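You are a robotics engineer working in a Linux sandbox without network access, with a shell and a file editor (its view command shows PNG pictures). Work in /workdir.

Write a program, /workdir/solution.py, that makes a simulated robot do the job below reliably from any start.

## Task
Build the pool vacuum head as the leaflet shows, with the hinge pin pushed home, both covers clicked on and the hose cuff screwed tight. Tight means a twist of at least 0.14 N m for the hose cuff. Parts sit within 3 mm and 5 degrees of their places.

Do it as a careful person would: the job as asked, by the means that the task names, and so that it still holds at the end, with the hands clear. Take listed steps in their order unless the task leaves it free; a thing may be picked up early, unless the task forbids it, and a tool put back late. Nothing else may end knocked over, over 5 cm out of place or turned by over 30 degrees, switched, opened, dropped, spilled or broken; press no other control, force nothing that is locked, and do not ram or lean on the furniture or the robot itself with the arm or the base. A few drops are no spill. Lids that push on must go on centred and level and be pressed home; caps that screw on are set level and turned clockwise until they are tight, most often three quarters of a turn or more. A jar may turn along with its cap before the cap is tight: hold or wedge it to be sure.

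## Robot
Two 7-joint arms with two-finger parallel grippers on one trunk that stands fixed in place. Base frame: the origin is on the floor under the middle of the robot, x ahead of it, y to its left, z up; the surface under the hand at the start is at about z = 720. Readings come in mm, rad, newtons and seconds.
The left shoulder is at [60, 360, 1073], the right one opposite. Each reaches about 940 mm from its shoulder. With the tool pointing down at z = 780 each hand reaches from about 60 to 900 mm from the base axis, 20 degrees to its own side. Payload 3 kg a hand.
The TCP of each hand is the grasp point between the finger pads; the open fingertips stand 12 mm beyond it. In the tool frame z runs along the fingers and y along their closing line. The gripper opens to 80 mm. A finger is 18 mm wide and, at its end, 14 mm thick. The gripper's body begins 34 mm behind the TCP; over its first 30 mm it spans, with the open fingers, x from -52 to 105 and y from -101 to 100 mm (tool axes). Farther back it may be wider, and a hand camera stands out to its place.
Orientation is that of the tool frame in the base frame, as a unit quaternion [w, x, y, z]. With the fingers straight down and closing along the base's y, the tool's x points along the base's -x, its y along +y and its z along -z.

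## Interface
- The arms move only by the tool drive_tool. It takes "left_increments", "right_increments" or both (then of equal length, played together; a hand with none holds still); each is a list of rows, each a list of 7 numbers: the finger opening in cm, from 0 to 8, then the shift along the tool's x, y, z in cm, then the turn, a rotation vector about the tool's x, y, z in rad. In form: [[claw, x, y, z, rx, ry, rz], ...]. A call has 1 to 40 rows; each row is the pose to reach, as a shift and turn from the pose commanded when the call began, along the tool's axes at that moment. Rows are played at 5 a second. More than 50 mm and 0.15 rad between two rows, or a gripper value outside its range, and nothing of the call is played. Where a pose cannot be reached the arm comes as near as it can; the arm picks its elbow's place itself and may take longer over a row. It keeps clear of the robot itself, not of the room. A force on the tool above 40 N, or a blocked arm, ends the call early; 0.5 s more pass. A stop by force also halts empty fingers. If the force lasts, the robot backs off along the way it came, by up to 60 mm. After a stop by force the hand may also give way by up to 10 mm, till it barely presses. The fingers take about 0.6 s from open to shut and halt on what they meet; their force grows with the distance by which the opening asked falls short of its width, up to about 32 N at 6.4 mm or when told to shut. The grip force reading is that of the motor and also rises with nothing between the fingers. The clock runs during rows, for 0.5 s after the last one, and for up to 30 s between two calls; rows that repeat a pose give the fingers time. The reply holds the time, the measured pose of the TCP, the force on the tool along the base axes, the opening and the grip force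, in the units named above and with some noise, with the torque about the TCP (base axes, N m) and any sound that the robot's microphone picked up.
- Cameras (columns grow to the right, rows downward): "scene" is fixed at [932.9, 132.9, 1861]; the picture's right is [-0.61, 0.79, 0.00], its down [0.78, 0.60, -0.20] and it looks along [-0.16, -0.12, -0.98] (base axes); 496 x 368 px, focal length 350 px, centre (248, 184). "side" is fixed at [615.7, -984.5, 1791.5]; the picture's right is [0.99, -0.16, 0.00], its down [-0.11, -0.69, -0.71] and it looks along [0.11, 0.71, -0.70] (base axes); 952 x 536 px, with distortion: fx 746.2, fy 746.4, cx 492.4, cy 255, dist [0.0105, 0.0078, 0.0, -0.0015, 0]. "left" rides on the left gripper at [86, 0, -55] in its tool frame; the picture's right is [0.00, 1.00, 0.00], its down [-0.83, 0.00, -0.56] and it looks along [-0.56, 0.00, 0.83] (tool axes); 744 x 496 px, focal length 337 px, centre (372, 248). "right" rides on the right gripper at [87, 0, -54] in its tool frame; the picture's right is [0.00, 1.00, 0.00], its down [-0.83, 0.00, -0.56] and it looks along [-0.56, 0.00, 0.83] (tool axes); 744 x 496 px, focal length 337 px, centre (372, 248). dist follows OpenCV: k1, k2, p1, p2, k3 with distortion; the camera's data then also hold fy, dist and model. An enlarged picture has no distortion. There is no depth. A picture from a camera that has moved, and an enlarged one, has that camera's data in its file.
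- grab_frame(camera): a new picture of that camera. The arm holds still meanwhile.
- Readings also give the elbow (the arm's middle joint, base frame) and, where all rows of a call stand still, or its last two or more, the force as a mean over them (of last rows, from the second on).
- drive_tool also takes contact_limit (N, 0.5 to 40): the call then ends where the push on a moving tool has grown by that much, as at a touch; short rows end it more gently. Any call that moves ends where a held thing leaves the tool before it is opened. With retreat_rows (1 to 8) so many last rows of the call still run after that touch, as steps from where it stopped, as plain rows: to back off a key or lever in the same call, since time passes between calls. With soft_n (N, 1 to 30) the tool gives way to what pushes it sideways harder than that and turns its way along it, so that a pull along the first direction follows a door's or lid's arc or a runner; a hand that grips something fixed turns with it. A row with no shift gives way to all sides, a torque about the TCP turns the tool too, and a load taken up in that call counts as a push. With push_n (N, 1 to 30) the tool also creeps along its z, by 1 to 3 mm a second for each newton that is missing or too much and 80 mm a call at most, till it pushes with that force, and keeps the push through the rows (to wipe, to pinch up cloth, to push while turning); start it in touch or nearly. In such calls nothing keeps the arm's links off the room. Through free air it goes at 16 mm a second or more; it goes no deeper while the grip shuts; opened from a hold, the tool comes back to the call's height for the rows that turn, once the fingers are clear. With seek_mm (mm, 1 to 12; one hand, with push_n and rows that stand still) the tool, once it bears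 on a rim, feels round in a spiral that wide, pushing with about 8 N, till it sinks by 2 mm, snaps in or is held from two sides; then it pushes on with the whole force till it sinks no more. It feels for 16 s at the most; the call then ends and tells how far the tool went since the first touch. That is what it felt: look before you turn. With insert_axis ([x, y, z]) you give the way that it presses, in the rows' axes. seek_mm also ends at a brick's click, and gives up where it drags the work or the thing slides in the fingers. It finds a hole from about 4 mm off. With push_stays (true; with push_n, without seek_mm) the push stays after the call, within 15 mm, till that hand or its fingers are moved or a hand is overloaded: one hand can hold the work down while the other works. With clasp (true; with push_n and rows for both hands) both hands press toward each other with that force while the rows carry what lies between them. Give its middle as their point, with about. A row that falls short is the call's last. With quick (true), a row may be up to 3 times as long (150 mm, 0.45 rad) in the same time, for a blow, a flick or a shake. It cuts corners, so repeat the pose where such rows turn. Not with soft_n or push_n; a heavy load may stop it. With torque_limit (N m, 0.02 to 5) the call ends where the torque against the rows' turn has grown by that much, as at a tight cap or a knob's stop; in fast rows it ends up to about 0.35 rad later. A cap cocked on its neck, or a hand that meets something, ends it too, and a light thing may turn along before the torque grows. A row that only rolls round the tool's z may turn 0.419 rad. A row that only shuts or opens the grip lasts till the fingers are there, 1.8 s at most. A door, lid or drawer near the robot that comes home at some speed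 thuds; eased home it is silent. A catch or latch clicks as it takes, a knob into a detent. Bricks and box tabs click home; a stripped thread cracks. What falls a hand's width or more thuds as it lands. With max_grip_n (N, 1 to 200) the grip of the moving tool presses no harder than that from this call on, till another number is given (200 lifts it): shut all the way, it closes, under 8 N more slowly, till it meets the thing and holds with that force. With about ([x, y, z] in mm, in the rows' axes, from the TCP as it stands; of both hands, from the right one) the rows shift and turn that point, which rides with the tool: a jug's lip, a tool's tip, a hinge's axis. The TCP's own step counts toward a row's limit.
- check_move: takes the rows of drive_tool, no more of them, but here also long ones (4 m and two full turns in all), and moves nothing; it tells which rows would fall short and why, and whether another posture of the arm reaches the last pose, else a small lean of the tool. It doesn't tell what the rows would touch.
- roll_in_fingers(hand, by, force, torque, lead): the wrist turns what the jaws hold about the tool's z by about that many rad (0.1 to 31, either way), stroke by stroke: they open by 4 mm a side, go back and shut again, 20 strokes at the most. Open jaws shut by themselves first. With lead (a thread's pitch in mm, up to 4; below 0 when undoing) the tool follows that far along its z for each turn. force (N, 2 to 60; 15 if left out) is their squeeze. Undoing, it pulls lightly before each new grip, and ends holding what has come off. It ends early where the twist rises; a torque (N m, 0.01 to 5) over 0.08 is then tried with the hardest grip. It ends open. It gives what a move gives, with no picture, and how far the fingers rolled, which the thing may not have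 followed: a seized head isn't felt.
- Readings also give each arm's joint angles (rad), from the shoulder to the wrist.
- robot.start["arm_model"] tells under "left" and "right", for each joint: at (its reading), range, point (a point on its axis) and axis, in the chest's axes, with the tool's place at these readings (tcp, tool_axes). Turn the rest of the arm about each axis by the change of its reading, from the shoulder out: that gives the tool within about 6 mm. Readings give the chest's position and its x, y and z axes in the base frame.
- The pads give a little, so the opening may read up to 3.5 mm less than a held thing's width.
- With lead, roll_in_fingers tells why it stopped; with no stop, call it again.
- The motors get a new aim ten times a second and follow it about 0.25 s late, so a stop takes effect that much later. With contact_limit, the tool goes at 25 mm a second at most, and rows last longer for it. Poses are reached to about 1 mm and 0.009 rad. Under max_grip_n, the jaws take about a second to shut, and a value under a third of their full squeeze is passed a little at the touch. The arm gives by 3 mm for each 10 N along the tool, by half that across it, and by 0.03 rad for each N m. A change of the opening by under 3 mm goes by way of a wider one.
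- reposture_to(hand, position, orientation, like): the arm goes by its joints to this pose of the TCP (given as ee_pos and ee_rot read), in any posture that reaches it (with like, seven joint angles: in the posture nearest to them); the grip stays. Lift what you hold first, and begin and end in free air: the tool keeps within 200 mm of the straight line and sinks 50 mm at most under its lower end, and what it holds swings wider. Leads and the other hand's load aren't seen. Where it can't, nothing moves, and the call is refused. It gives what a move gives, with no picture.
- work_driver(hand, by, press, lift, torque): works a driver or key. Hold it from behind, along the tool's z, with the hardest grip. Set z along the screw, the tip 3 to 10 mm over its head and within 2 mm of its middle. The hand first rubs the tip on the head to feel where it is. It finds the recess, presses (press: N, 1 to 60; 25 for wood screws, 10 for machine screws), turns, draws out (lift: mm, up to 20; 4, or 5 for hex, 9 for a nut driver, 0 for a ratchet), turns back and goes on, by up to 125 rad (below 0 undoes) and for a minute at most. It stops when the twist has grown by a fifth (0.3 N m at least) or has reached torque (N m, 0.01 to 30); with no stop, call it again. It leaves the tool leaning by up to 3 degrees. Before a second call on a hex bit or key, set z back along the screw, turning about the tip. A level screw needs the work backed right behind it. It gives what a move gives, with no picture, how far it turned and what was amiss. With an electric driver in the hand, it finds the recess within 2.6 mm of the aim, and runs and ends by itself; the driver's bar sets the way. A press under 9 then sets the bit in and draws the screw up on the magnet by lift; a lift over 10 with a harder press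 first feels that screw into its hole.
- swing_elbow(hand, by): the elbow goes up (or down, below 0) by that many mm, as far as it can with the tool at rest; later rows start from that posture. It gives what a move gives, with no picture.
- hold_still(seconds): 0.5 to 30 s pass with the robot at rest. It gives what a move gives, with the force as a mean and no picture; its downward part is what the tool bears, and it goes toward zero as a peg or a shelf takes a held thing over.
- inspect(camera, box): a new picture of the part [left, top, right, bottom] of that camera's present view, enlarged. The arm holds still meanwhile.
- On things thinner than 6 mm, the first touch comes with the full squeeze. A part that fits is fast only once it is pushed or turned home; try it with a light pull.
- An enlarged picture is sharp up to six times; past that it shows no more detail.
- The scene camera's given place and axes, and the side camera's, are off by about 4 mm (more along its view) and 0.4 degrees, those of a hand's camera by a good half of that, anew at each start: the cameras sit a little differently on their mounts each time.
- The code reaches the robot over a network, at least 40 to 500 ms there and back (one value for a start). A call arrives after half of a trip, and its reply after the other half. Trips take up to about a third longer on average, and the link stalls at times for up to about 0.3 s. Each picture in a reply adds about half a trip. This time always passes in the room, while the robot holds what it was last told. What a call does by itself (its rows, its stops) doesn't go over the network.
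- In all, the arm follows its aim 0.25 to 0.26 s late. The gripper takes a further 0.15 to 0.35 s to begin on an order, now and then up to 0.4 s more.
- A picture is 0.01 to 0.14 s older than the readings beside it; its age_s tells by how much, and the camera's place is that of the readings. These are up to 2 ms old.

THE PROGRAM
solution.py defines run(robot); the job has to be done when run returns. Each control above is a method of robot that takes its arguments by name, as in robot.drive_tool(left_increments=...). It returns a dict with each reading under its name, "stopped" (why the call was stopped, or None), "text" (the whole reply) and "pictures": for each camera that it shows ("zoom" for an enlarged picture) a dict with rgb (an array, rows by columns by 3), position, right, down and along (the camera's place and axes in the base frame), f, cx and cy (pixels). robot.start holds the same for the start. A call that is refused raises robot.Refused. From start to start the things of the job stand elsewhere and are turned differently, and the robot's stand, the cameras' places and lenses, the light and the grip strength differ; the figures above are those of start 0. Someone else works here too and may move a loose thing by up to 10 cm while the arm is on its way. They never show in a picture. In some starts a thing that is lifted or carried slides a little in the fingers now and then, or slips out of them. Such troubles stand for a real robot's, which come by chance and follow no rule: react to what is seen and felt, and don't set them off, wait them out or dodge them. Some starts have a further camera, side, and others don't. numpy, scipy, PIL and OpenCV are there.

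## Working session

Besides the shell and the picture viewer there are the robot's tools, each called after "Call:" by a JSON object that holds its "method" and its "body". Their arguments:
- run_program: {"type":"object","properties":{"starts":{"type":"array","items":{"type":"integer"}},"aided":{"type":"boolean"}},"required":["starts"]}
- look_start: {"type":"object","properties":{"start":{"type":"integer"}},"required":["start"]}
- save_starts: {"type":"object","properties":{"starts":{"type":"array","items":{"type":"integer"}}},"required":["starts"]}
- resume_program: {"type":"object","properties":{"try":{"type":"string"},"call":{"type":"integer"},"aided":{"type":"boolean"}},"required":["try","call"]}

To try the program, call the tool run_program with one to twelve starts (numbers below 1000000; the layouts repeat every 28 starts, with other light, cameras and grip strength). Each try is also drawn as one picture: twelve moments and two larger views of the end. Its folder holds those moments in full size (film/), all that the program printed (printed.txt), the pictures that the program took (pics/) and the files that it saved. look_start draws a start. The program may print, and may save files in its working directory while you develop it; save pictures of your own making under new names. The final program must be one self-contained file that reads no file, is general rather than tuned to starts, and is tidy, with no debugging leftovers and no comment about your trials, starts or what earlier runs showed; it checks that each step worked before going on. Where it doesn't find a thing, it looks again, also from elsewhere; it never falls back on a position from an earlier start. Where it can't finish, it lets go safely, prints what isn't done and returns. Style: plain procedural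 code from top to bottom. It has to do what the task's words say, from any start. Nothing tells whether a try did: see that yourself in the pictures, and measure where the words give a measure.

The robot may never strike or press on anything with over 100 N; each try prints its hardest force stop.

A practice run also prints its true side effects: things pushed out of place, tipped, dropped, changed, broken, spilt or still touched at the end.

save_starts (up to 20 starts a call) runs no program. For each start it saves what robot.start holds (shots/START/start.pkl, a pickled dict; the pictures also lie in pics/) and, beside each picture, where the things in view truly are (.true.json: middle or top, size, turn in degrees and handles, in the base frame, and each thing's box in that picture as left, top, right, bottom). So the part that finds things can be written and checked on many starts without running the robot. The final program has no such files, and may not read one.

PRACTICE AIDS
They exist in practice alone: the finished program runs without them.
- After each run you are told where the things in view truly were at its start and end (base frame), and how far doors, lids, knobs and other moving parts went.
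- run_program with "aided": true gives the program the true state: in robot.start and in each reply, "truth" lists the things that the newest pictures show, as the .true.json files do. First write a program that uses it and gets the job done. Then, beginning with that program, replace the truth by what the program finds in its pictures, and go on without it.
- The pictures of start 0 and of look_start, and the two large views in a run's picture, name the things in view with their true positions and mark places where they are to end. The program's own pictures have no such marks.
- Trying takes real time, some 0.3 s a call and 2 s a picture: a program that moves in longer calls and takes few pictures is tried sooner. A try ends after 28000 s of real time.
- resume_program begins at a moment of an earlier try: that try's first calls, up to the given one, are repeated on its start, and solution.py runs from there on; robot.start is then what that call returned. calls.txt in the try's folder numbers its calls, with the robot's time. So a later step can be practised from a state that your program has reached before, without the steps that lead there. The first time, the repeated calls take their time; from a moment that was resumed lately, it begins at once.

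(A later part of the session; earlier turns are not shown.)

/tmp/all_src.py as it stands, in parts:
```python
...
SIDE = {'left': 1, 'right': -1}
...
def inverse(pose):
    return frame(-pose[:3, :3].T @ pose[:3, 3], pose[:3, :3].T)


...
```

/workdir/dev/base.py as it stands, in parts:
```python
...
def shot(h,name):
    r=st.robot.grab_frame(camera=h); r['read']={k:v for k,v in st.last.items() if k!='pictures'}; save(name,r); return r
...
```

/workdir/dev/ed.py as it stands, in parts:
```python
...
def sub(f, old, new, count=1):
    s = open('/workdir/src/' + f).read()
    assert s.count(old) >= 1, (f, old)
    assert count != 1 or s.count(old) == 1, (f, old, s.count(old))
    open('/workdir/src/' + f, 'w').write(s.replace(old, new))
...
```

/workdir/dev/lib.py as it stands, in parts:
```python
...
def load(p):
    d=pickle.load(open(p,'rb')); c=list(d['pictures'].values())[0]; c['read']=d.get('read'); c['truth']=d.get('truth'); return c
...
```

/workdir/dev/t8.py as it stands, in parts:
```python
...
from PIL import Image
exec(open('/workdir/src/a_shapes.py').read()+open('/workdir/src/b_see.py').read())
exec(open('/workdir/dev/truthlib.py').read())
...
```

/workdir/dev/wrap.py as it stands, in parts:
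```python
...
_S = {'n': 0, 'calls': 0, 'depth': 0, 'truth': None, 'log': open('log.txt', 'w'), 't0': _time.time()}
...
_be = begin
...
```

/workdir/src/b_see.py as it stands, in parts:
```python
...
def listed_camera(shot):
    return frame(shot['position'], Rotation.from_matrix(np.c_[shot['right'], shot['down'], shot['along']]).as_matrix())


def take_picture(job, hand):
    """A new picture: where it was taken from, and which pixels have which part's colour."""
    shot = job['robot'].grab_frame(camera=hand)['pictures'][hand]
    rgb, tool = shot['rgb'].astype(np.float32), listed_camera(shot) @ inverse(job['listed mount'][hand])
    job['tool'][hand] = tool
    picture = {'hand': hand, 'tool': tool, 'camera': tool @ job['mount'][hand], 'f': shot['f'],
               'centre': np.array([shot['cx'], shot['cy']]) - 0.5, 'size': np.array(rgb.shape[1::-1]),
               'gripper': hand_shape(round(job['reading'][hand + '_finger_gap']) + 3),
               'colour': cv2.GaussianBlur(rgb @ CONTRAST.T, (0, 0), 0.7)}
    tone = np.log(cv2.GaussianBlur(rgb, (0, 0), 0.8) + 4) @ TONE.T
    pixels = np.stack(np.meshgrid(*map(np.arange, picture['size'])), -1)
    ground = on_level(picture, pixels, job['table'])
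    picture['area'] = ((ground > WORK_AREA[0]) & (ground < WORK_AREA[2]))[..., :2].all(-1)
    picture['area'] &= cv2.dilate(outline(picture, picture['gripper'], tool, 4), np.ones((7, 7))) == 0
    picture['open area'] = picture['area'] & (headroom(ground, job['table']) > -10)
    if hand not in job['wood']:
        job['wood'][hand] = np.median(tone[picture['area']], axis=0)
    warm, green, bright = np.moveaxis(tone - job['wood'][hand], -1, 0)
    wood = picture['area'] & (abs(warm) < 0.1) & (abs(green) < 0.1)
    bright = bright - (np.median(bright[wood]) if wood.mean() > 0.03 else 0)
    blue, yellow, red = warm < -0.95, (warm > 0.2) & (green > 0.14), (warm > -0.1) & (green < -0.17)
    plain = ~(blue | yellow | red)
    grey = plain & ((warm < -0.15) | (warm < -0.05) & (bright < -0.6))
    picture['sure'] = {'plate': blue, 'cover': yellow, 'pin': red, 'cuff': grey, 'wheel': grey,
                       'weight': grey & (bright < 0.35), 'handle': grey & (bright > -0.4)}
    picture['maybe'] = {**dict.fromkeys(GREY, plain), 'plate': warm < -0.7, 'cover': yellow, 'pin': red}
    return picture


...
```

```bash
cd /workdir && cat src/f_do.py
```

```text
# ---------------------------------------------------------------- Picking and placing

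def over(job, thing, grip):
    """The tool's pose over a part, with the fingertips just above it."""
    tool = pose_of(job, thing) @ grip
    top = carry(pose_of(job, thing), SHAPES[thing['kind']]['corners'])[:, 2].max()
    return raised(tool, top + 22 - tool[2, 3])


def holding(job, plan):
    return -5 < job['reading'][plan['hand'] + '_finger_gap'] - plan['width'] < 4


def let_go(job, hand, gap):
    """Opens the fingers and draws them straight up."""
    for thing in things_on(job, hand):
        attach(job, thing, 'table', pose_of(job, thing))
    set_fingers(job, hand, gap)
    move(job, hand, raised(job['aim'][hand], 45), 15)


def locate(job, hand, thing):
    """Takes a picture and measures a resting part in it, and the plate if it is on that."""
    pictures = [take_picture(job, hand)]
    return ((thing['on'] == 'table' or measure(job, pictures, job['plate'], STEADY))
            and measure_resting(job, pictures, thing))


def grasp(job, plan):
    """Looks at a part from two heights, comes down on it and shuts the fingers. Tells whether they hold it."""
    hand, thing, grip = plan['hand'], plan['thing'], plan['pick'] @ plan['grip']
    make_room(job, hand)
    job['gap'][hand] = min(plan['width'] + PICK_ROOM, 80)
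    travel(job, hand, raised(over(job, thing, grip), 70))
    for _ in range(2):
        if not (locate(job, hand, thing) and move(job, hand, over(job, thing, grip))):
            return False
    plan['origin'] = pose_of(job, thing) @ plan['pick']
    if move(job, hand, pose_of(job, thing) @ grip, contact_limit=5):
        set_fingers(job, hand, 0)
        if holding(job, plan):
            slack = offset(job['tool'][hand], plan['origin'] @ plan['grip']) * (1, 0, 1, 0, 1, 0)
            plan['gripped'] = nudged(np.eye(4), slack) @ inverse(plan['grip'])
            thing.update(on=hand, place=plan['gripped'])
            return True
    let_go(job, hand, plan['width'] + PICK_ROOM)
    if thing is not job['plate']:
        find_again(job, thing)
    return False


def lift(job, plan):
    """Lifts the held part a little, and tells whether it comes free."""
    hand, start = plan['hand'], job['aim'][plan['hand']]
    if move(job, hand, raised(start, 16), 8) and job['reading'][hand + '_mean force'][2] > -3:
        return holding(job, plan)
    if holding(job, plan):
        move(job, hand, start, contact_limit=8)
    return False


def lower(job, hand):
    """Lowers what the hand holds till it rests on something."""
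    for thing in things_on(job, hand):
        height = height_of(job, thing['kind'], pose_of(job, thing))
        move(job, hand, raised(job['aim'][hand], -height - 2), contact_limit=4)


def set_down(job, plan, goal):
    """Lowers the held part onto the table and looks at how it lies. One that is stuck or lost is just let go."""
    hand, thing = plan['hand'], plan['thing']
    if holding(job, plan) and lift(job, plan):
        travel(job, hand, raised(goal @ inverse(thing['place']), 25))
        if holding(job, plan):
            lower(job, hand)
    held = holding(job, plan)
    let_go(job, hand, plan['width'] + PICK_ROOM)
    if held:
        find_again(job, thing)
    else:
        forget(job, thing)


def shift_plate(job, press_pin=False):
    """Slides the plate, held by its hinge, toward home. Tells whether it did.

    With the pin in, that grip presses it home, and the fingers' gap shows that it is.
    """
    plate, path, seat = job['plate'], plate_path(job), SEATS['pin'][0]
    pin = next((thing for thing in job['things'] if thing['kind'] == 'pin' and started_in(job, thing, seat)), None)
    short, choices = (seat_error(job, pin, seat)[0], GRIPS['pinned plate']) if pin else (0, GRIPS['plate'])
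    plan = (len(path) > 3 or press_pin) and short < 9.5 and plan_move(job, plate, [(0, path[-1])], choices)
    if not plan:
        return False
    plan['pick'] = frame(-short / 2 * Y) @ plan['pick']
    if not grasp(job, plan):
        forget(job, plate)
        return True
    hand, path = plan['hand'], [pose @ plan['grip'] for pose in plate_path(job)]
    if pin and job['reading'][hand + '_finger_gap'] < plan['width'] + 1:
        pin.update(on='plate', place=frame(seat), pressed=True)
    drive(job, hand, [raised(pose, 3) for pose in path] + path[-1:] * 3, contact_limit=12)
    let_go(job, hand, plan['width'] + PICK_ROOM)
    plate['place'] = on_table(job, *stance(plate['place']))
    if not measure(job, [take_picture(job, hand)], plate, STEADY):
        forget(job, plate)
    return True


def make_way(job, thing, whim):
    """For want of a way to the seat: shifts the plate, or sets aside what blocks that, the part, or a neighbour."""
    if shift_plate(job):
        return
    others = [other for other in loose_parts(job) if other is not thing]
    blocking = [other for other in others
                if room_beside(on_table(job, *HOME), cloud_of([(other['kind'], other['place'])])) < 30]
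    near = [other for other in others if np.linalg.norm(middle_of(job, other) - middle_of(job, thing)) < 120]
    plan = next((plan for other in blocking + [thing] + near if (plan := plan_aside(job, other, whim))), None)
    if plan and grasp(job, plan):
        set_down(job, plan, plan['goal'])
    else:
        survey(job)


# ---------------------------------------------------------------- Seating the parts

# Aims beside the seat, tried in turn. The pin gets the first two only: it shows too little of how it lies in the hand.
MISSES = 1.4 * np.array([0 * X, 0 * X, Y, -Y, X, -X])


def place_on_plate(job, thing):
    """A part's pose in the plate's frame, taking the twin that is turned least."""
    alike = inverse(pose_of(job, job['plate'])) @ pose_of(job, thing) @ TWINS[thing['kind']]
    return untwisted(thing['kind'], alike[np.einsum('kii->k', alike).argmax()], np.eye(4))


def seat_error(job, thing, seat):
    """How far a part is short of its seat, on the whole and at its worst corner, and how far beside its way in."""
    kind, place = thing['kind'], place_on_plate(job, thing)
    points, way = np.vstack([SHAPES[kind]['middle'], SHAPES[kind]['corners']]), unit(ENTRY[kind])
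    shifts = carry(place, points) - points - seat
    beside = np.linalg.norm(np.cross(shifts[0], way)) if apart(place, np.eye(4))[1] < 15 else np.inf
    return shifts[0] @ way, (shifts @ way).max(), beside


def sits_in(job, thing, seat):
    short, proud, beside = seat_error(job, thing, seat)
    return -10 < short < 2.8 and proud < 4.2 and beside < 3 and (thing['kind'] not in PRESSED or 'pressed' in thing)


def started_in(job, thing, seat):
    """Whether a pin or cover has begun its way in, so that it only needs a push. A pin sags till it is through."""
    kind, (short, _, beside) = thing['kind'], seat_error(job, thing, seat)
    return kind in PRESSED and -3 < short < np.linalg.norm(ENTRY[kind]) - 6 and beside < (6 if kind == 'pin' else 3.5)


def tool_for(job, plan, seat, shift):
    return pose_of(job, job['plate']) @ frame(seat + shift) @ plan['put'] @ inverse(plan['thing']['place'])


def way_to_seat(job, plan, seat):
    """The stops on the way to over the seat. A wheel keeps over the plate's middle line, where it cannot fall far."""
    hand, thing = plan['hand'], plan['thing']
    above, y = ENTRY[thing['kind']] + 20 * Z, np.clip(place_on_plate(job, thing)[1, 3], -180, 180)
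    ends = (y, seat[1] + np.clip(y - seat[1], -30, 30)) if thing['kind'] == 'wheel' else ()
    stops = [lifted_clear(job, hand, tool_for(job, plan, (0, end, seat[2]), above)) for end in ends]
    return [stop for stop in stops if strain(job, hand, stop) < np.inf] + [tool_for(job, plan, seat, above)]


def measure_both(job, plan):
    """Measures the plate and the held part in one picture, and tells whether both are there."""
    if not holding(job, plan):
        return False
    picture = take_picture(job, plan['hand'])
    if not measure(job, [picture], job['plate'], STEADY):
        forget(job, job['plate'])
        return False
    return measure_held(job, picture, plan)


def line_up(job, plan, seat):
    """Brings the held part to where its way into the seat begins. Tells whether it got there."""
    hand, entry = plan['hand'], ENTRY[plan['thing']['kind']]
    for _ in range(4):
        if not measure_both(job, plan):
            return False
        goal = tool_for(job, plan, seat, entry)
        near = (apart(job['tool'][hand], goal) < (2.5, 2)).all()
        if not move(job, hand, goal, contact_limit=4):
            return False
        if near:
            break
    return True


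def straighten(job, plan, seat):
    """Sets a held part that has begun its way in square to that way, at the depth that it has."""
    hand, thing, plate = plan['hand'], plan['thing'], pose_of(job, job['plate'])
    square = frame(seat + seat_error(job, thing, seat)[0] * unit(ENTRY[thing['kind']]))
    move(job, hand, plate @ square @ inverse(plate @ place_on_plate(job, thing)) @ job['tool'][hand], contact_limit=4)


def push_in(job, plan, seat):
    """Moves the held part along its way into the seat. Tells whether it went far enough to be let go."""
    hand, thing = plan['hand'], plan['thing']
    kind = thing['kind']
    extra, force, slack = PRESS[kind]
    way, release = pose_of(job, job['plate'])[:3, :3] @ unit(ENTRY[kind]), np.linalg.norm(RELEASE[kind])
    for stage in (29, 20, release - extra) if kind == 'pin' else (release - extra,):
        goal = frame(min(0, stage - seat_error(job, thing, seat)[0]) * way) @ job['aim'][hand]
        if kind == 'pin':   # it has to bear down a little, or it lifts the plate and drags it along
            goal = raised(goal, GIVE * (job['reading'][hand + '_force'][2] - 1.5))
        free = move(job, hand, goal, 2.5, contact_limit=force)
        if kind == 'cover' and ('snap' in job['reading']['text'] or not free and plan['pushes']):
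            thing['pressed'] = True
        if not measure_both(job, plan) or seat_error(job, thing, seat)[0] > max(stage + 2.5, release + slack + 1):
            return False
    return True


def put_in(job, plan, seat):
    """Takes the held part to its seat and pushes it in. Tells whether it may be let go there."""
    hand, kind = plan['hand'], plan['thing']['kind']
    plan['pushes'] = started_in(job, plan['thing'], seat)
    if plan['pushes']:
        straighten(job, plan, seat)
        return push_in(job, plan, seat)
    if not (lift(job, plan) and travel(job, hand, *way_to_seat(job, plan, seat))):
        return False
    for miss in MISSES[:2] if kind == 'pin' else MISSES:
        if not line_up(job, plan, seat + miss):
            return False
        start = job['aim'][hand]
        if push_in(job, plan, seat):
            return True
        move(job, hand, start, 10)
    return False


def leave(job, plan, seat):
    """Lets go of the part in its seat, and looks at how it lies."""
    hand, thing = plan['hand'], plan['thing']
    let_go(job, hand, plan['width'] + RELEASE_ROOM)
    attach(job, thing, 'plate', raised(pose_of(job, thing), -np.linalg.norm(RELEASE[thing['kind']])))
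    job['gap'][hand] = 70
    move(job, hand, raised(job['aim'][hand], 5))
    if not (locate(job, hand, thing) and (sits_in(job, thing, seat) or started_in(job, thing, seat))):
        inspect(job)


def give_up(job, plan):
    """Returns the held part to the table, near where it came from, and looks everything over."""
    thing = plan['thing']
    if holding(job, plan) and 'plate' in lacking(job) and lift(job, plan):
        find_plate(job, take_round(job, SURVEYS[0]))
    here = carry(plan['origin'], SHAPES[thing['kind']]['middle'])
    set_down(job, plan, free_place(job, thing, plan['origin'][:3, :3], here))
    survey(job)


def install(job, kind, seat, whim):
    """One attempt to get a part of this kind into the seat. Parts that have gone astray go first."""
    spare = [thing for thing in job['things']
             if thing['kind'] == kind and not any(sits_in(job, thing, other) for other in SEATS[kind])]
    spare = ([thing for thing in spare if started_in(job, thing, seat)]
             or [thing for thing in spare if thing['on'] == 'plate' or creeps(thing)] or spare)
    if kind == 'pin' and started_in(job, spare[0], seat) and shift_plate(job, press_pin=True):
        return
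    goal = pose_of(job, job['plate']) @ frame(seat + RELEASE[kind])
    plans = [plan for thing in spare if (plan := plan_move(job, thing, [(0, goal)], GRIPS[kind], whim))]
    plan = min(plans, key=lambda plan: plan['cost'], default=None)
    if not plan:
        make_way(job, spare[0], whim)
    elif not grasp(job, plan):
        survey(job)
    elif put_in(job, plan, seat):
        leave(job, plan, seat)
    else:
        give_up(job, plan)


def empty_seats(job):
    return [(kind, seat) for kind, seats in SEATS.items() for seat in seats
            if not any(thing['kind'] == kind and sits_in(job, thing, seat) for thing in job['things'])]


def assemble(job, last_kind):
    """Fills the seats in the leaflet's order, up to those of this kind."""
    kinds, attempts = list(SEATS)[:list(SEATS).index(last_kind) + 1], []
    find_all(job)
    while steps := [step for step in empty_seats(job) if step[0] in kinds]:
        if attempts.count(steps[0]) > 11:
            raise Unfinished(f'the {steps[0][0]} does not go into its seat')
        install(job, *steps[0], 3 * attempts.count(steps[0]))
        attempts.append(steps[0])
        find_all(job)


# ---------------------------------------------------------------- Screwing

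def cuff_grip(job, hand, roll):
    """The tool upright on the cuff, at this roll from the middle of the wrist's range."""
    spot = carry(pose_of(job, job['plate']), SEATS['cuff'][0] + 41 * Z)
    heading, present = wrist_roll(job, hand, frame(spot, DOWN))
    return frame(spot, turn(Z, heading - present + roll) @ DOWN)


def screw_stroke(job, hand):
    """Turns the gripped cuff clockwise and gives the twist at the end.

    The arm backs off where the twist stops it, so the rest of the way goes in small steps.
    """
    start = job['aim'][hand]
    if not drive(job, hand, [start @ spin(Z, 10 * k) for k in range(1, 23)], push_n=6, torque_limit=0.2):
        for _ in range(14):
            drive(job, hand, [job['aim'][hand] @ spin(Z, 3)] * 3, push_n=6)
            if job['reading'][hand + '_wrist_torque'][2] > 0.33:
                break
    return job['reading'][hand + '_wrist_torque'][2]


def screw_tight(job):
    """Screws the cuff on, stroke by stroke. Tells whether the twist shows it tight."""
    hand, tight = min(SIDE, key=lambda hand: strain(job, hand, cuff_grip(job, hand, 0))), False
    if strain(job, hand, cuff_grip(job, hand, 0)) > 1 and shift_plate(job):
        return False
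    make_room(job, hand)
    job['gap'][hand] = 50
    travel(job, hand, raised(cuff_grip(job, hand, 115), 40))
    for _ in range(8):
        if not (measure(job, [take_picture(job, hand)], job['plate'], STEADY)
                and move(job, hand, cuff_grip(job, hand, 115), contact_limit=5)
                and 33 < set_fingers(job, hand, 0) < 42):
            break
        tight = screw_stroke(job, hand) > 0.28
        set_fingers(job, hand, 50)
        if tight:
            break
        move(job, hand, cuff_grip(job, hand, 115))
    let_go(job, hand, 50)
    one_of(job, 'cuff')['place'] = frame(SEATS['cuff'][0] - (THREAD if tight else THREAD / 2) * Z)
    return tight


# ---------------------------------------------------------------- The job

def begin(robot):
    start = robot.start
    tools = {hand: tool_pose(start, hand) for hand in SIDE}
    mounts = {hand: inverse(tools[hand]) @ listed_camera(start['pictures'][hand]) for hand in SIDE}
    return {'robot': robot, 'reading': start, 'chest': np.array(start['chest position']), 'table': 720.0,
            'tool': tools, 'aim': dict(tools), 'gap': dict.fromkeys(SIDE, 80), 'listed mount': mounts,
            'mount': dict(mounts), 'wood': {}, 'plate': {'kind': 'plate', 'on': 'table', 'place': np.eye(4)},
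            'posture': {hand: list(start[hand + '_joint angles']) for hand in SIDE},
            'things': [], 'rest': [], 'begun': False, 'tight': False, 'chance': np.random.default_rng(0)}


def build(job):
    find_all(job)
    job['rest'] = [('rest', on_table(job, *stance(pose))) for kind, pose in others_than(job, None) if kind == 'wheel']
    for _ in range(3):
        shift_plate(job)
        if not lacking(job):
            break
        find_all(job)
    for hand in SIDE:
        if not any(calibrate(job, hand) or survey(job) for _ in range(3)):
            raise Unfinished('cannot measure the plate')
    job['begun'] = True
    assemble(job, 'weight')
    inspect(job)
    for _ in range(6):
        assemble(job, 'cuff')
        job['tight'] = job['tight'] or screw_tight(job)
        inspect(job)
        if not lacking(job) and not empty_seats(job):
            job['tight'] = job['tight'] and seat_error(job, one_of(job, 'cuff'), SEATS['cuff'][0])[0] < -THREAD / 2
            if job['tight']:
                return
    raise Unfinished('the last look does not show the head finished')


def run(robot):
    job = begin(robot)
    try:
        build(job)
    except (Unfinished, robot.Refused) as reason:
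        left = [f'fit a {kind}' for kind, _ in empty_seats(job)] + ([] if job['tight'] else ['tighten the cuff'])
        print(f'Not done: {reason}. Left to do: {", ".join(left)}.')
        for hand in SIDE:
            if job['gap'][hand] == 0:
                lower(job, hand)
                let_go(job, hand, job['reading'][hand + '_finger_gap'] + PICK_ROOM)
    for hand in SIDE:
        park(job, hand)
```

```bash
cd /workdir && cat dev/wrap.py dev/mk.sh dev/pushes.py dev/tables.py; cat src/e_plan.py
```

```text
# ================================================================ development wrapper
import pickle as _pk, time as _time, traceback as _tb
np.set_printoptions(suppress=True, precision=1, linewidth=200)
_KIND = {'vacuum head plate':'plate','pole handle':'handle','hinge pin':'pin','vacuum head wheel':'wheel','ballast weight':'weight','wheel cover':'cover','hose cuff':'cuff'}
_S = {'n': 0, 'calls': 0, 'depth': 0, 'truth': None, 'log': open('log.txt', 'w'), 't0': _time.time()}
def _log(*a):
    print('  ' * _S['depth'] + ' '.join(str(x) for x in a), file=_S['log'], flush=True)
class _Robot:
    def __init__(s, r): s.r = r; s.start = r.start; s.Refused = r.Refused
    def __getattr__(s, name):
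        def call(**kw):
            _S['calls'] += 1
            rep = getattr(s.r, name)(**kw)
            if name == 'grab_frame':
                _S['shot'] = rep['pictures'][kw['camera']]; _S['truth'] = rep.get('truth'); _S['n'] += 1
            elif name == 'drive_tool':
                h = 'left' if 'left_increments' in kw else 'right'
                extra = [l for l in rep['text'].split('\n') if not l.startswith(('stopped', 'stops so', 'left_', 'right_', 'chest', 'time_s', 'right joints', 'left joints'))]
                _log('c%d t%.0f' % (_S['calls'], rep['time_s']), h[0], len(kw[h + '_increments']), rep[h + '_ee_pos'], 'gap', rep[h + '_finger_gap'], 'F', rep[h + '_force'], 'Tz', rep[h + '_wrist_torque'][2],
                     {k: v for k, v in kw.items() if 'incr' not in k} or '', 'STOP ' + rep['stopped'].split(':')[-1][:40] if rep['stopped'] else '', extra or '')
            else: _log('c%d' % _S['calls'], name, kw, rep['text'].replace('\n', ' | ')[:700])
            return rep
        return call
def _trace(name, show=lambda *a, **k: '', out=lambda r: r):
    f = globals()[name]
    def g(*a, **k):
        _log('>', name, show(*a, **k)); _S['depth'] += 1
        try: r = f(*a, **k)
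        finally: _S['depth'] -= 1
        _log('<', name, out(r)); return r
    globals()[name] = g
_tp = take_picture
def take_picture(job, hand):
    p = _tp(job, hand); p['n'] = _S['n']; p['truth'] = _S['truth']
    shot = {k: v for k, v in _S['shot'].items() if k != 'rgb'}
    cv2.imwrite('p%03d.png' % p['n'], _S['shot']['rgb'][..., ::-1])
    state = {k: v for k, v in job.items() if k not in ('robot', 'reading')}
    state['reading'] = {k: v for k, v in job['reading'].items() if k not in ('pictures', 'truth', 'arm_model')}
    _pk.dump({'hand': hand, 'shot': shot, 'job': state, 'truth': _S['truth'], 'call': _S['calls']}, open('p%03d.pkl' % p['n'], 'wb'))
    return p
_fe = fit_edges
_S['tries'] = []
def fit_edges(pictures, kind, pose, spread, others, *a, **k):
    r = _fe(pictures, kind, pose, spread, others, *a, **k); _S['fit'] = r; _S['tries'].append(r); _S['pics'] = pictures
    return r
def _truth_error(pic, kind, pose):
    if not pic.get('truth'): return ''
    c = SHAPES[kind]['middle'] if kind != 'plate' else np.array([0, 0, 29.])
    d = [carry(pose, c) - t['centre'] for t in pic['truth'] if _KIND.get(t['name']) == kind]
    return 'true_err %s' % min(d, key=np.linalg.norm) if d else 'no truth'
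_me = measure
_fits = []
def measure(job, pictures, thing, spread, *a, **k):
    before = pose_of(job, thing); others = others_than(job, thing); kind = thing['kind']; _S['tries'] = []
    ok = _me(job, pictures, thing, spread, *a, **k); pose = pose_of(job, thing) if ok else _S['fit'][0]
    col = max(colour_share(p, kind, pose, others) for p in pictures)
    _fits.append({'n': [p['n'] for p in pictures], 'kind': kind, 'before': before, 'pose': pose, 'spread': spread, 'others': others, 'args': a, 'on': thing['on'], 'ok': ok})
    _log('p%s' % [p['n'] for p in pictures], kind, thing['on'], 'OK' if ok else 'FAIL', 'share', '/'.join('%.2f%s' % (r[1], '*' * np.allclose(r[0], pose)) for r in _S['tries']), 'col %.2f' % col, 'moved', offset(before, pose),
         ('place %s' % offset(np.eye(4), thing['place'])[:3]) if thing['on'] == 'plate' else '', _truth_error(pictures[0], kind, pose))
    return ok
_ftu = fit_tumbled
def fit_tumbled(job, pictures, *a):
    r = _ftu(job, pictures, *a); _S['tumbles'].append(r); _S['tpics'] = pictures; return r
_ft = find_tumbled
def find_tumbled(job, kind, spot, guesses=()):
    n = len(job['things']); _S['tumbles'] = []; others = others_than(job, None); t0 = _time.time()
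    _log('> find_tumbled', kind, spot); _S['depth'] += 1
    try: _ft(job, kind, spot, guesses)
    finally: _S['depth'] -= 1
    ok = len(job['things']) > n; tries = _S['tumbles']; _S['pics'] = _S.get('tpics')
    if tries:
        pose = pose_of(job, job['things'][-1]) if ok else max(tries, key=lambda r: r[1])[0]
        _fits.append({'n': [p['n'] for p in _S['pics']], 'kind': kind, 'before': pose, 'pose': pose, 'others': others, 'on': 'tumbled', 'ok': ok})
        _log('< find_tumbled', ok, [p['n'] for p in _S['pics']], '/'.join('%.2f%s' % (r[1], '*' * np.allclose(r[0], pose)) for r in tries), offset(np.eye(4), pose), _truth_error(_S['pics'][0], kind, pose), '%.0fs' % (_time.time() - t0))
def _things(job): return 'lacking %s ' % lacking(job) + ' '.join('%s%s' % (t['kind'], middle_of(job, t).round().astype(int)) for t in things_on(job, 'table'))
def _plan(p): return p and '%s cost %.1f grip %s' % (p['hand'], p['cost'], offset(frame(rotation=DOWN), p['grip']))
_trace('survey', out=lambda r: _things(_S['job']))
_trace('calibrate', lambda job, hand: hand, lambda r: (r, round(_S['fit'][1], 2), _S['job']['table'], [offset(_S['job']['listed mount'][h], _S['job']['mount'][h]).round(2).tolist() for h in SIDE]))
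_gr = grasp
def grasp(job, plan):
    _log('plan', plan['thing']['kind'], middle_of(job, plan['thing']), _plan(plan)); return _gr(job, plan)
_trace('install', lambda job, kind, seat, whim: (kind, seat, whim, 'real %.0f s' % (_time.time() - _S['t0'])))
for _n in ('shift_plate', 'grasp', 'line_up', 'push_in', 'put_in', 'give_up', 'set_down', 'make_way', 'leave', 'screw_tight', 'inspect', 'find_plate', 'catch_up'):
    if _n in globals(): _trace(_n)
_be = begin
def begin(robot):
    _S['job'] = _be(robot); return _S['job']
_run = run
def run(robot):
    try: _run(_Robot(robot))
    except Exception: _log(_tb.format_exc()); raise
    finally:
        _pk.dump(_fits, open('fits.pkl', 'wb'))
        print('pictures', _S['n'], 'calls', _S['calls'], 'real', round(_time.time() - _S['t0']), 'failed fits', sum(not f['ok'] for f in _fits), {k: open('log.txt').read().count(v) for k, v in dict(drops='left the tool', surveys='> survey', inspects='> inspect', installs='> install', aside='> make_way', pushes='> push_in', giveup='> give_up', short='out of reach', repost='reposture_to', tumbled='> find_tumbled').items()})

# injected drops, for testing the recovery only
import os as _os
_DROP = globals().get('_DROP', {})
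_rng = np.random.default_rng()
def _drop(job, plan, shift):
    hand = plan['hand']; a = job['aim'][hand]; _log('INJECT drop', plan['thing']['kind'], shift)
    job['gap'][hand] = min(80, plan['width'] + 25)
    drive(job, hand, [a] * 2 + [frame(shift * k / 3) @ a for k in (1, 2, 3)] + [frame(shift) @ a] * 2); move(job, hand, raised(job['aim'][hand], 40)); set_fingers(job, hand, 0)
_lu = line_up
def line_up(job, plan, seat):
    k = plan['thing']['kind']
    if 'plate' in _DROP.get(k, ()):
        _DROP[k].remove('plate'); hand = plan['hand']
        move(job, hand, frame([*_rng.normal(size=2) * 15, 10]) @ job['aim'][hand]); _drop(job, plan, np.r_[_rng.normal(size=2) * 10, 10]); return False
    return _lu(job, plan, seat)
_li = lift
def lift(job, plan):
    ok = _li(job, plan); k = plan['thing']['kind']
    if ok and 'table' in _DROP.get(k, ()):
        _DROP[k].remove('table'); hand = plan['hand']
        move(job, hand, raised(job['aim'][hand], _rng.uniform(10, 45)) @ spin(unit(_rng.normal(size=3)), 12)); _drop(job, plan, np.r_[_rng.normal(size=2) * 25, 20]); return False
    return ok
cd /workdir; (cat src/[a-y]_*.py; echo; echo "$1"; cat dev/wrap.py) > solution.py; python -c "import ast;ast.parse(open('solution.py').read())"
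import glob,re,sys,collections
C=collections.defaultdict(collections.Counter)
for f in sorted(sum([glob.glob('/workdir/runs/%s*/log.txt'%a) for a in sys.argv[1:]],[])):
    kind=None
    for l in open(f):
        if m:=re.search(r'plan (\w+) .*grip \[(.*?)\]',l):
            kind=m.group(1); g=[float(v) for v in m.group(2).split()]
            if kind=='weight': kind+=' end' if abs(g[5])>60 else ' side'
        if '> put_in' in l: n=0
        if '> push_in' in l: n+=1
        if '< put_in' in l: C[kind][(n,'ok' if 'True' in l else 'FAIL')]+=1
for k,c in C.items(): print(k,sorted(c.items()))
import sys,glob,pickle,re,os,numpy as np
for run in sorted(sum((glob.glob('/workdir/runs/%s_start*'%r) for r in sys.argv[1:]),[])):
    t=[]; zs={'left':[],'right':[]}
    for f in sorted(glob.glob(run+'/p*.pkl')):
        d=pickle.load(open(f,'rb')); j=d['job']
        if not t or abs(j['table']-t[-1])>1e-6: t.append(j['table'])
        h=[x for x in j['things'] if x['on']==d['hand'] and x['kind']!='plate']
        if h: zs[d['hand']].append(j['plate']['place'][2,3]-j['table'])
    n={}; kind=None
    for l in open(run+'/log.txt'):
        if m:=re.search(r'plan (\w+) ',l): kind=m.group(1)
        if '< push_in False' in l: n[kind]=n.get(kind,0)+1
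    print(os.path.basename(run)[-4:],'table',np.round(np.array(t[1:])-720,1),'plate-table L %.1f R %.1f'%(np.median(zs['left']),np.median(zs['right'])),n)


# ---------------------------------------------------------------- Choosing hand and grip

PICK_ROOM, RELEASE_ROOM = 14, 7
FRONT = 555   # the table's near edge
HOME = np.array([660, -10, 0])   # x, y and heading at which both hands reach all of the plate


def cloud_of(parts):
    return np.vstack([np.zeros((0, 3))] + [carry(pose, np.vstack([SHAPES[kind]['skin'], SHAPES[kind]['points']]))
                                           for kind, pose in parts])


def clearance(tool, gap, cloud):
    """How near the hand comes to any of the points."""
    shape = hand_shape(round(gap))
    local = carry(inverse(tool), cloud)
    local = local[(abs(local[:, :2]) < 115).all(1) & (local[:, 2] < 22)]
    return min((local @ planes[:, :3].T + planes[:, 3]).max(1).min(initial=10) for planes in shape['planes'])


def crowding(job, tool, gap, cloud, own):
    """How close the hand comes, on its way down, to the table and the cloud. It must not touch its own part either."""
    room = headroom(carry(tool, hand_shape(round(gap))['corners']), job['table']).min()
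    for height in (0, 12, 28, 50):
        if room > 1.5:
            room = min(room, clearance(raised(tool, height), gap, cloud))
        if room <= 1.5 or clearance(raised(tool, height), gap, own) < 1:
            return np.inf
    return max(0, 8 - room) ** 2 / 8


def strains(job, tools):
    """How awkward each tool pose is for either arm; infinite where the hand would be in the table."""
    lowest = tools[..., 2, 3] + (tools[..., 2, :3] @ hand_shape(0)['corners'].T).min(-1)
    return np.where(lowest < job['table'] + 1.5, np.inf, [strain(job, hand, tools) for hand in SIDE])


def plan_move(job, thing, goals, choices, whim=0):
    """The easiest way to take a part to one of the (cost, pose) goals: hand, grip, and the part's twin at either end.

    A part at the edge of reach may be picked a little askew; the fingers turn it straight as they shut.
    The whim adds chance to the costs, so that a way that has failed is not chosen again and again.
    """
    kind, start = thing['kind'], pose_of(job, thing)
    centre = centre_frame(kind, start, LEVEL)
    ends = [(10 * bool(skew), centre @ spin(Z, skew) @ inverse(centre) @ start) for skew in (0, -12, 12)], goals
    holds = TWINS[kind] @ np.array([tool for _, tool, _ in choices])[:, None]
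    cloud = cloud_of(job['rest'] + [(other['kind'], pose_of(job, other)) for other in job['things']
                                    if other is not thing and other['on'] != kind])
    riders = [(other['kind'], other['place']) for other in things_on(job, kind) if other['kind'] != 'pin']
    own = cloud_of([(kind, np.eye(4))] + riders)
    costs = [np.concatenate([cost + strains(job, pose @ holds) for cost, pose in end], 2) for end in ends]
    fixed = [cost if clearance(tool, width + RELEASE_ROOM, own) > 1 else np.inf for cost, tool, width in choices]
    fixed, checked = fixed + job['chance'].uniform(0, whim, (2, len(choices))), set()
    totals = fixed + sum(cost.min(2) for cost in costs)
    while totals.min() < np.inf and len(checked) < 5000:
        arm, grip = np.unravel_index(totals.argmin(), totals.shape)
        (_, tool, width), ways = choices[grip], [cost[arm, grip].argmin() for cost in costs]
        twins = [TWINS[kind][way % len(TWINS[kind])] for way in ways]
        poses = [end[way // len(TWINS[kind])][1] @ twin for end, way, twin in zip(ends, ways, twins)]
        end = next((end for end in (0, 1) if (end, grip, ways[end]) not in checked), None)
        if end is None:
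            return {'hand': list(SIDE)[arm], 'thing': thing, 'grip': tool, 'width': width, 'cost': totals[arm, grip],
                    'pick': inverse(start) @ poses[0], 'put': twins[1], 'goal': poses[1]}
        checked.add((end, grip, ways[end]))
        costs[end][:, grip, ways[end]] += crowding(job, poses[end] @ tool, width + (PICK_ROOM, RELEASE_ROOM)[end],
                                                   cloud, carry((start, poses[1])[end], own))
        totals[:, grip] = fixed[:, grip] + sum(cost[:, grip].min(1) for cost in costs)
    return None


def on_table(job, x, y, heading):
    return frame((x, y, job['table']), turn(Z, heading))


def stance(pose):
    return np.array([*pose[:2, 3], np.degrees(np.arctan2(pose[1, 0], pose[0, 0]))])


def room_beside(plate, points):
    """How far the nearest of the points is from the plate, and from where the handle reaches beyond it."""
    flat = carry(inverse(plate), points)[:, :2]
    return np.minimum((abs(flat) - (90, 150)).max(1), (abs(flat - (64, 0)) - (64, 14)).max(1)).min(initial=99)


def loose_parts(job):
    return [thing for thing in things_on(job, 'table') if thing is not job['plate']]


def plate_path(job):
    """Small steps, clear of the loose parts and the wheels' rest, that take the plate as near to home as it gets."""
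    obstacles = job['rest'] + [(thing['kind'], thing['place']) for thing in loose_parts(job)]
    edges = np.vstack([carry(pose, np.vstack([SHAPES[kind]['corners'], SHAPES[kind]['points'][::6]]))
                       for kind, pose in obstacles])
    origin = stance(pose_of(job, job['plate']))

    def place(cell):
        return on_table(job, *(origin + np.multiply(cell, (5, 5, 2))))

    @lru_cache(None)
    def room(cell):
        return room_beside(place(cell), edges)

    def cost(cell):
        away = np.linalg.norm((origin + np.multiply(cell, (5, 5, 2)) - HOME) * (1, 1, 2))
        overhang = FRONT - carry(place(cell), rectangle(-90, 90, -150, 150, 0))[:, 0].min()
        return away + 2 * max(0, 45 - room(cell)) + 30 * max(0, 30 - room(cell)) + 3 * max(0, overhang)

    paths, frontier = {(0, 0, 0): [place((0, 0, 0))]}, [(0, 0, 0)]
    for _ in range(1500):
        if not frontier or cost(frontier[0]) < 4.1:
            break
        cell = frontier.pop(0)
        for step in product((-1, 0, 1), repeat=3):
            near = tuple(np.add(cell, step))
            if near not in paths and room(near) >= min(14, room(cell)):
                paths[near] = paths[cell] + [place(near)]
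                insort(frontier, near, key=cost)
    return paths[min(paths, key=cost)]


def free_place(job, thing, rotation, near):
    """A pose on the table close to a given spot, with room for the part and out of the plate's way."""
    kind = thing['kind']
    taken = KDTree(cloud_of(others_than(job, thing) + job['rest'] + [('plate', on_table(job, *HOME))])[:, :2])
    spots = np.array(list(product(range(630, 840, 15), range(-380, 461, 15), [0])))
    lying = resting(kind, rotation, np.zeros(2), job['table'] + 1)
    poses = np.array([frame(spot) for spot in spots]) @ lying
    points = spots[:, None, :2] + carry(lying, SHAPES[kind]['skin'][:80])[:, :2]
    room = np.minimum(taken.query(points, distance_upper_bound=50)[0], points[..., 0] - FRONT).min(1)
    reach = np.min([np.linalg.norm(from_shoulder(job, hand, spots)[:, :2], axis=1) for hand in SIDE], 0)
    costs = np.linalg.norm(spots[:, :2] - near[:2], axis=1) + 20 * np.maximum(40 - room, 0) + 5 * np.maximum(reach, 720)
    if thing['on'] in SIDE:
        costs += 10 * np.minimum(strain(job, thing['on'], poses @ inverse(thing['place'])), 100)
    return poses[costs.argmin()]


def righted(kind, rotation, share):
    """The rotation, tilted by a share of the way to how the part stands when it is built in."""
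    ups = TWINS[kind][:, 2, :3] @ rotation.T
    up = ups[ups[:, 2].argmax()]
    return turn(unit(np.cross(up, Z) + 1e-6 * X), share * np.degrees(np.arccos(min(up[2], 1)))) @ rotation


def plan_aside(job, thing, whim):
    """A way to take a part to a free spot at either end of the plate, turned as nearly upright as one grip allows."""
    kind, pose, goals = thing['kind'], pose_of(job, thing), []
    for share, heading, y in product((1, 0.8, 0.62, 0.45, 0.3, 0), (0, 90, 180, 270), (-260, 260)):
        goal = free_place(job, thing, turn(Z, heading) @ righted(kind, pose[:3, :3], share), np.array([680, y]))
        goals.append((80 * (1 - share) + apart(pose, goal)[0] / 50, goal))
    return plan_move(job, thing, goals, GRIPS[kind] + SPARE_GRIPS[kind], whim)
```

```bash
cd /workdir && cp -r src dev/src_039 && python - <<'EOF'
exec(open('/workdir/dev/ed.py').read())
sub('src/b_see.py', """    rgb, tool = shot['rgb'].astype(np.float32), listed_camera(shot) @ inverse(job['listed mount'][hand])
    job['tool'][hand] = tool
""", """    rgb, tool = shot['rgb'].astype(np.float32), job['tool'][hand]
""")
EOF
cat dev/ed.py; diff -r src dev/src_039; grep -n "take_picture" src/*.py
```

```text
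import re
def sub(f, old, new, count=1):
    s = open('/workdir/src/' + f).read()
    assert s.count(old) >= 1, (f, old)
    assert count != 1 or s.count(old) == 1, (f, old, s.count(old))
    open('/workdir/src/' + f, 'w').write(s.replace(old, new))
def cut(f, start, end, new):
    s = open('/workdir/src/' + f).read()
    i = s.index(start); j = s.index(end, i + 1) if end else len(s)
    open('/workdir/src/' + f, 'w').write(s[:i] + new + s[j:])
src/b_see.py:26:def take_picture(job, hand):
src/c_move.py:141:            pictures.append(take_picture(job, hand))
src/d_find.py:238:        pictures.append(take_picture(job, hand))
src/d_find.py:287:        pictures.append(take_picture(job, hand))
src/f_do.py:26:    pictures = [take_picture(job, hand)]
src/f_do.py:107:    if not measure(job, [take_picture(job, hand)], plate, STEADY):
src/f_do.py:176:    picture = take_picture(job, plan['hand'])
src/f_do.py:333:        if not (measure(job, [take_picture(job, hand)], job['plate'], STEADY)Traceback (most recent call last):
  File "<stdin>", line 2, in <module>
  File "<string>", line 3, in sub
FileNotFoundError: [Errno 2] No such file or directory: '/workdir/src/src/b_see.py'
```

```bash
cd /workdir && cat > dev/settle.py <<'EOF'
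import sys,glob,pickle,numpy as np
from scipy.spatial.transform import Rotation as R
np.set_printoptions(suppress=True,precision=2,linewidth=200)
for run in sorted(glob.glob('/workdir/runs/%s_start*'%sys.argv[1]))[:12]:
    D={'left':[],'right':[]}
    for f in sorted(glob.glob(run+'/p*.pkl')):
        d=pickle.load(open(f,'rb')); h=d['hand']; r=d['job']['reading']; s=d['shot']
        Rt=R.from_quat(np.roll(r[h+'_ee_rot'],-1)).as_matrix(); Rc=R.from_matrix(np.c_[s['right'],s['down'],s['along']]).as_matrix()
        Rm=d['job']['listed mount'][h][:3,:3]
        held=any(t['on']==h for t in d['job']['things'])
        D[h].append((np.array(r[h+'_ee_pos']),Rt,np.array(s['position']),Rc@Rm.T,held))
    for h,L in D.items():
        A=np.vstack([np.c_[x[3],np.eye(3)] for x in L]); y=np.concatenate([x[2]-x[0] for x in L])
        sol=np.linalg.lstsq(A,y,rcond=None)[0]; res=(y-A@sol).reshape(-1,3); n=np.linalg.norm(res,axis=1)
        rot=np.array([R.from_matrix(x[3]@x[1].T).as_rotvec(degrees=True) for x in L]); rn=np.linalg.norm(rot,axis=1)
        held=np.array([x[4] for x in L])
        print(run[-4:],h[0],'m',sol[:3],'b',sol[3:],'res med %.2f max %.2f held med %.2f'%(np.median(n),n.max(),np.median(n[held])),'rot mean',rot.mean(0),'med %.2f max %.2f'%(np.median(rn),rn.max()),'first10',n[:10].max().round(2),rn[:10].max().round(2))
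EOF
python dev/settle.py 041
```

```text
2063 l m [ 85.6   -0.03 -54.57] b [0.32 1.28 0.5 ] res med 0.25 max 0.66 held med 0.25 rot mean [-0.02  0.01 -0.01] med 0.08 max 0.18 first10 0.35 0.16
2063 r m [ 85.65  -0.01 -54.89] b [-0.38 -0.31  0.39] res med 0.23 max 0.72 held med 0.23 rot mean [ 0.    0.01 -0.02] med 0.08 max 0.18 first10 0.72 0.13
2064 l m [ 85.71  -0.01 -54.2 ] b [-0.47  0.82  0.62] res med 0.27 max 0.65 held med 0.23 rot mean [ 0.02  0.01 -0.  ] med 0.08 max 0.25 first10 0.57 0.2
2064 r m [ 85.72  -0.06 -54.54] b [ 0.09 -0.29  0.56] res med 0.25 max 0.44 held med 0.24 rot mean [ 0.   -0.06 -0.01] med 0.10 max 0.24 first10 0.38 0.24
2065 l m [ 85.61  -0.15 -54.66] b [-0.54  1.2   0.3 ] res med 0.28 max 0.51 held med 0.31 rot mean [ 0.02  0.03 -0.03] med 0.11 max 0.22 first10 0.44 0.15
2065 r m [ 85.67  -0.06 -54.5 ] b [-0.06 -0.41  0.77] res med 0.28 max 0.84 held med 0.21 rot mean [ 0.01 -0.02 -0.03] med 0.08 max 0.20 first10 0.66 0.13
2066 l m [ 85.64   0.07 -54.48] b [ 1.04 -0.31  0.44] res med 0.23 max 0.62 held med 0.25 rot mean [-0.04  0.    0.01] med 0.09 max 0.20 first10 0.62 0.19
2066 r m [ 85.65   0.08 -54.57] b [-0.26  0.2   0.55] res med 0.26 max 0.57 held med 0.25 rot mean [-0.02  0.03  0.  ] med 0.08 max 0.21 first10 0.31 0.21
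2067 l m [ 85.65   0.03 -54.05] b [1.05 0.06 0.9 ] res med 0.26 max 0.75 held med 0.25 rot mean [0.01 0.02 0.  ] med 0.09 max 0.17 first10 0.42 0.17
2067 r m [ 85.6   -0.03 -54.64] b [-0.4   0.22  0.48] res med 0.24 max 0.52 held med 0.21 rot mean [0.02 0.03 0.01] med 0.09 max 0.18 first10 0.42 0.13
2068 l m [ 85.6    0.08 -54.41] b [ 1.05 -0.16  0.48] res med 0.25 max 0.61 held med 0.30 rot mean [-0.01  0.01 -0.  ] med 0.08 max 0.17 first10 0.52 0.17
2068 r m [ 85.64   0.08 -54.65] b [-0.26  0.19  0.47] res med 0.24 max 0.72 held med 0.24 rot mean [-0.01  0.03  0.  ] med 0.09 max 0.18 first10 0.44 0.13
2069 l m [ 85.66   0.05 -54.94] b [ 0.81 -0.48 -0.05] res med 0.26 max 0.68 held med 0.26 rot mean [ 0.01 -0.02  0.01] med 0.08 max 0.16 first10 0.44 0.1
2069 r m [ 85.7   -0.02 -54.36] b [-0.13  0.28  0.7 ] res med 0.23 max 0.77 held med 0.23 rot mean [-0.01 -0.   -0.01] med 0.08 max 0.14 first10 0.36 0.11
2070 l m [ 85.65  -0.09 -54.35] b [0.89 0.38 0.51] res med 0.25 max 0.76 held med 0.23 rot mean [0.01 0.   0.01] med 0.08 max 0.21 first10 0.47 0.21
2070 r m [ 85.52  -0.09 -54.78] b [-0.4   0.1   0.36] res med 0.26 max 0.66 held med 0.23 rot mean [ 0.05 -0.01 -0.04] med 0.10 max 0.18 first10 0.66 0.17
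2071 l m [ 85.61  -0.09 -54.75] b [0.89 0.31 0.15] res med 0.24 max 0.49 held med 0.24 rot mean [ 0.01 -0.   -0.02] med 0.07 max 0.23 first10 0.41 0.09
2071 r m [ 85.62  -0.02 -54.64] b [-0.33  0.14  0.42] res med 0.26 max 0.61 held med 0.22 rot mean [0.02 0.   0.01] med 0.08 max 0.20 first10 0.61 0.08
2072 l m [ 85.73  -0.04 -54.37] b [0.25 1.07 0.55] res med 0.26 max 0.58 held med 0.29 rot mean [ 0.03 -0.02 -0.01] med 0.09 max 0.23 first10 0.43 0.22
2072 r m [ 85.81  -0.12 -54.21] b [-0.19 -0.13  0.87] res med 0.24 max 0.78 held med 0.20 rot mean [-0.04 -0.04 -0.02] med 0.10 max 0.25 first10 0.42 0.19
2073 l m [ 85.68  -0.08 -54.59] b [ 0.8  -1.17  0.5 ] res med 0.31 max 0.94 held med 0.33 rot mean [-0.02 -0.02 -0.07] med 0.11 max 0.45 first10 0.94 0.17
2073 r m [ 86.11  -0.   -54.21] b [-0.01  0.45  0.76] res med 0.25 max 0.68 held med 0.25 rot mean [ 0.01  0.01 -0.01] med 0.08 max 0.18 first10 0.31 0.13
2074 l m [ 85.65   0.02 -54.07] b [0.87 0.23 0.81] res med 0.22 max 0.50 held med 0.21 rot mean [-0.01 -0.01  0.01] med 0.07 max 0.18 first10 0.48 0.1
2074 r m [ 85.66   0.05 -54.4 ] b [-0.28  0.09  0.66] res med 0.25 max 0.55 held med 0.20 rot mean [ 0.03 -0.01 -0.  ] med 0.08 max 0.28 first10 0.55 0.14
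```

```bash
cd /workdir && python - <<'EOF'
exec(open('/workdir/dev/ed.py').read())
sub('b_see.py', """    rgb, tool = shot['rgb'].astype(np.float32), listed_camera(shot) @ inverse(job['listed mount'][hand])
    job['tool'][hand] = tool
""", """    rgb, tool = shot['rgb'].astype(np.float32), job['tool'][hand]
""")
sub('f_do.py', """            'tool': tools, 'aim': dict(tools), 'gap': dict.fromkeys(SIDE, 80), 'listed mount': mounts,
            'mount': dict(mounts), 'wood': {}, 'plate': {'kind': 'plate', 'on': 'table', 'place': np.eye(4)},
""", """            'tool': tools, 'aim': dict(tools), 'gap': dict.fromkeys(SIDE, 80), 'mount': mounts, 'wood': {},
            'plate': {'kind': 'plate', 'on': 'table', 'place': np.eye(4)},
""")
s=open('dev/wrap.py').read()
s=s.replace("""    _S['job'] = _be(robot); return _S['job']""","""    _S['job'] = _be(robot); _S['job']['listed mount'] = dict(_S['job']['mount']); return _S['job']""")
open('dev/wrap.py','w').write(s)
EOF
diff -r src dev/src_039; sh dev/mk.sh
```

```text
diff -r src/b_see.py dev/src_039/b_see.py
29c29,30
<     rgb, tool = shot['rgb'].astype(np.float32), job['tool'][hand]
---
>     rgb, tool = shot['rgb'].astype(np.float32), listed_camera(shot) @ inverse(job['listed mount'][hand])
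>     job['tool'][hand] = tool
diff -r src/f_do.py dev/src_039/f_do.py
354,355c354,355
<             'tool': tools, 'aim': dict(tools), 'gap': dict.fromkeys(SIDE, 80), 'mount': mounts, 'wood': {},
<             'plate': {'kind': 'plate', 'on': 'table', 'place': np.eye(4)},
---
>             'tool': tools, 'aim': dict(tools), 'gap': dict.fromkeys(SIDE, 80), 'listed mount': mounts,
>             'mount': dict(mounts), 'wood': {}, 'plate': {'kind': 'plate', 'on': 'table', 'place': np.eye(4)},
```

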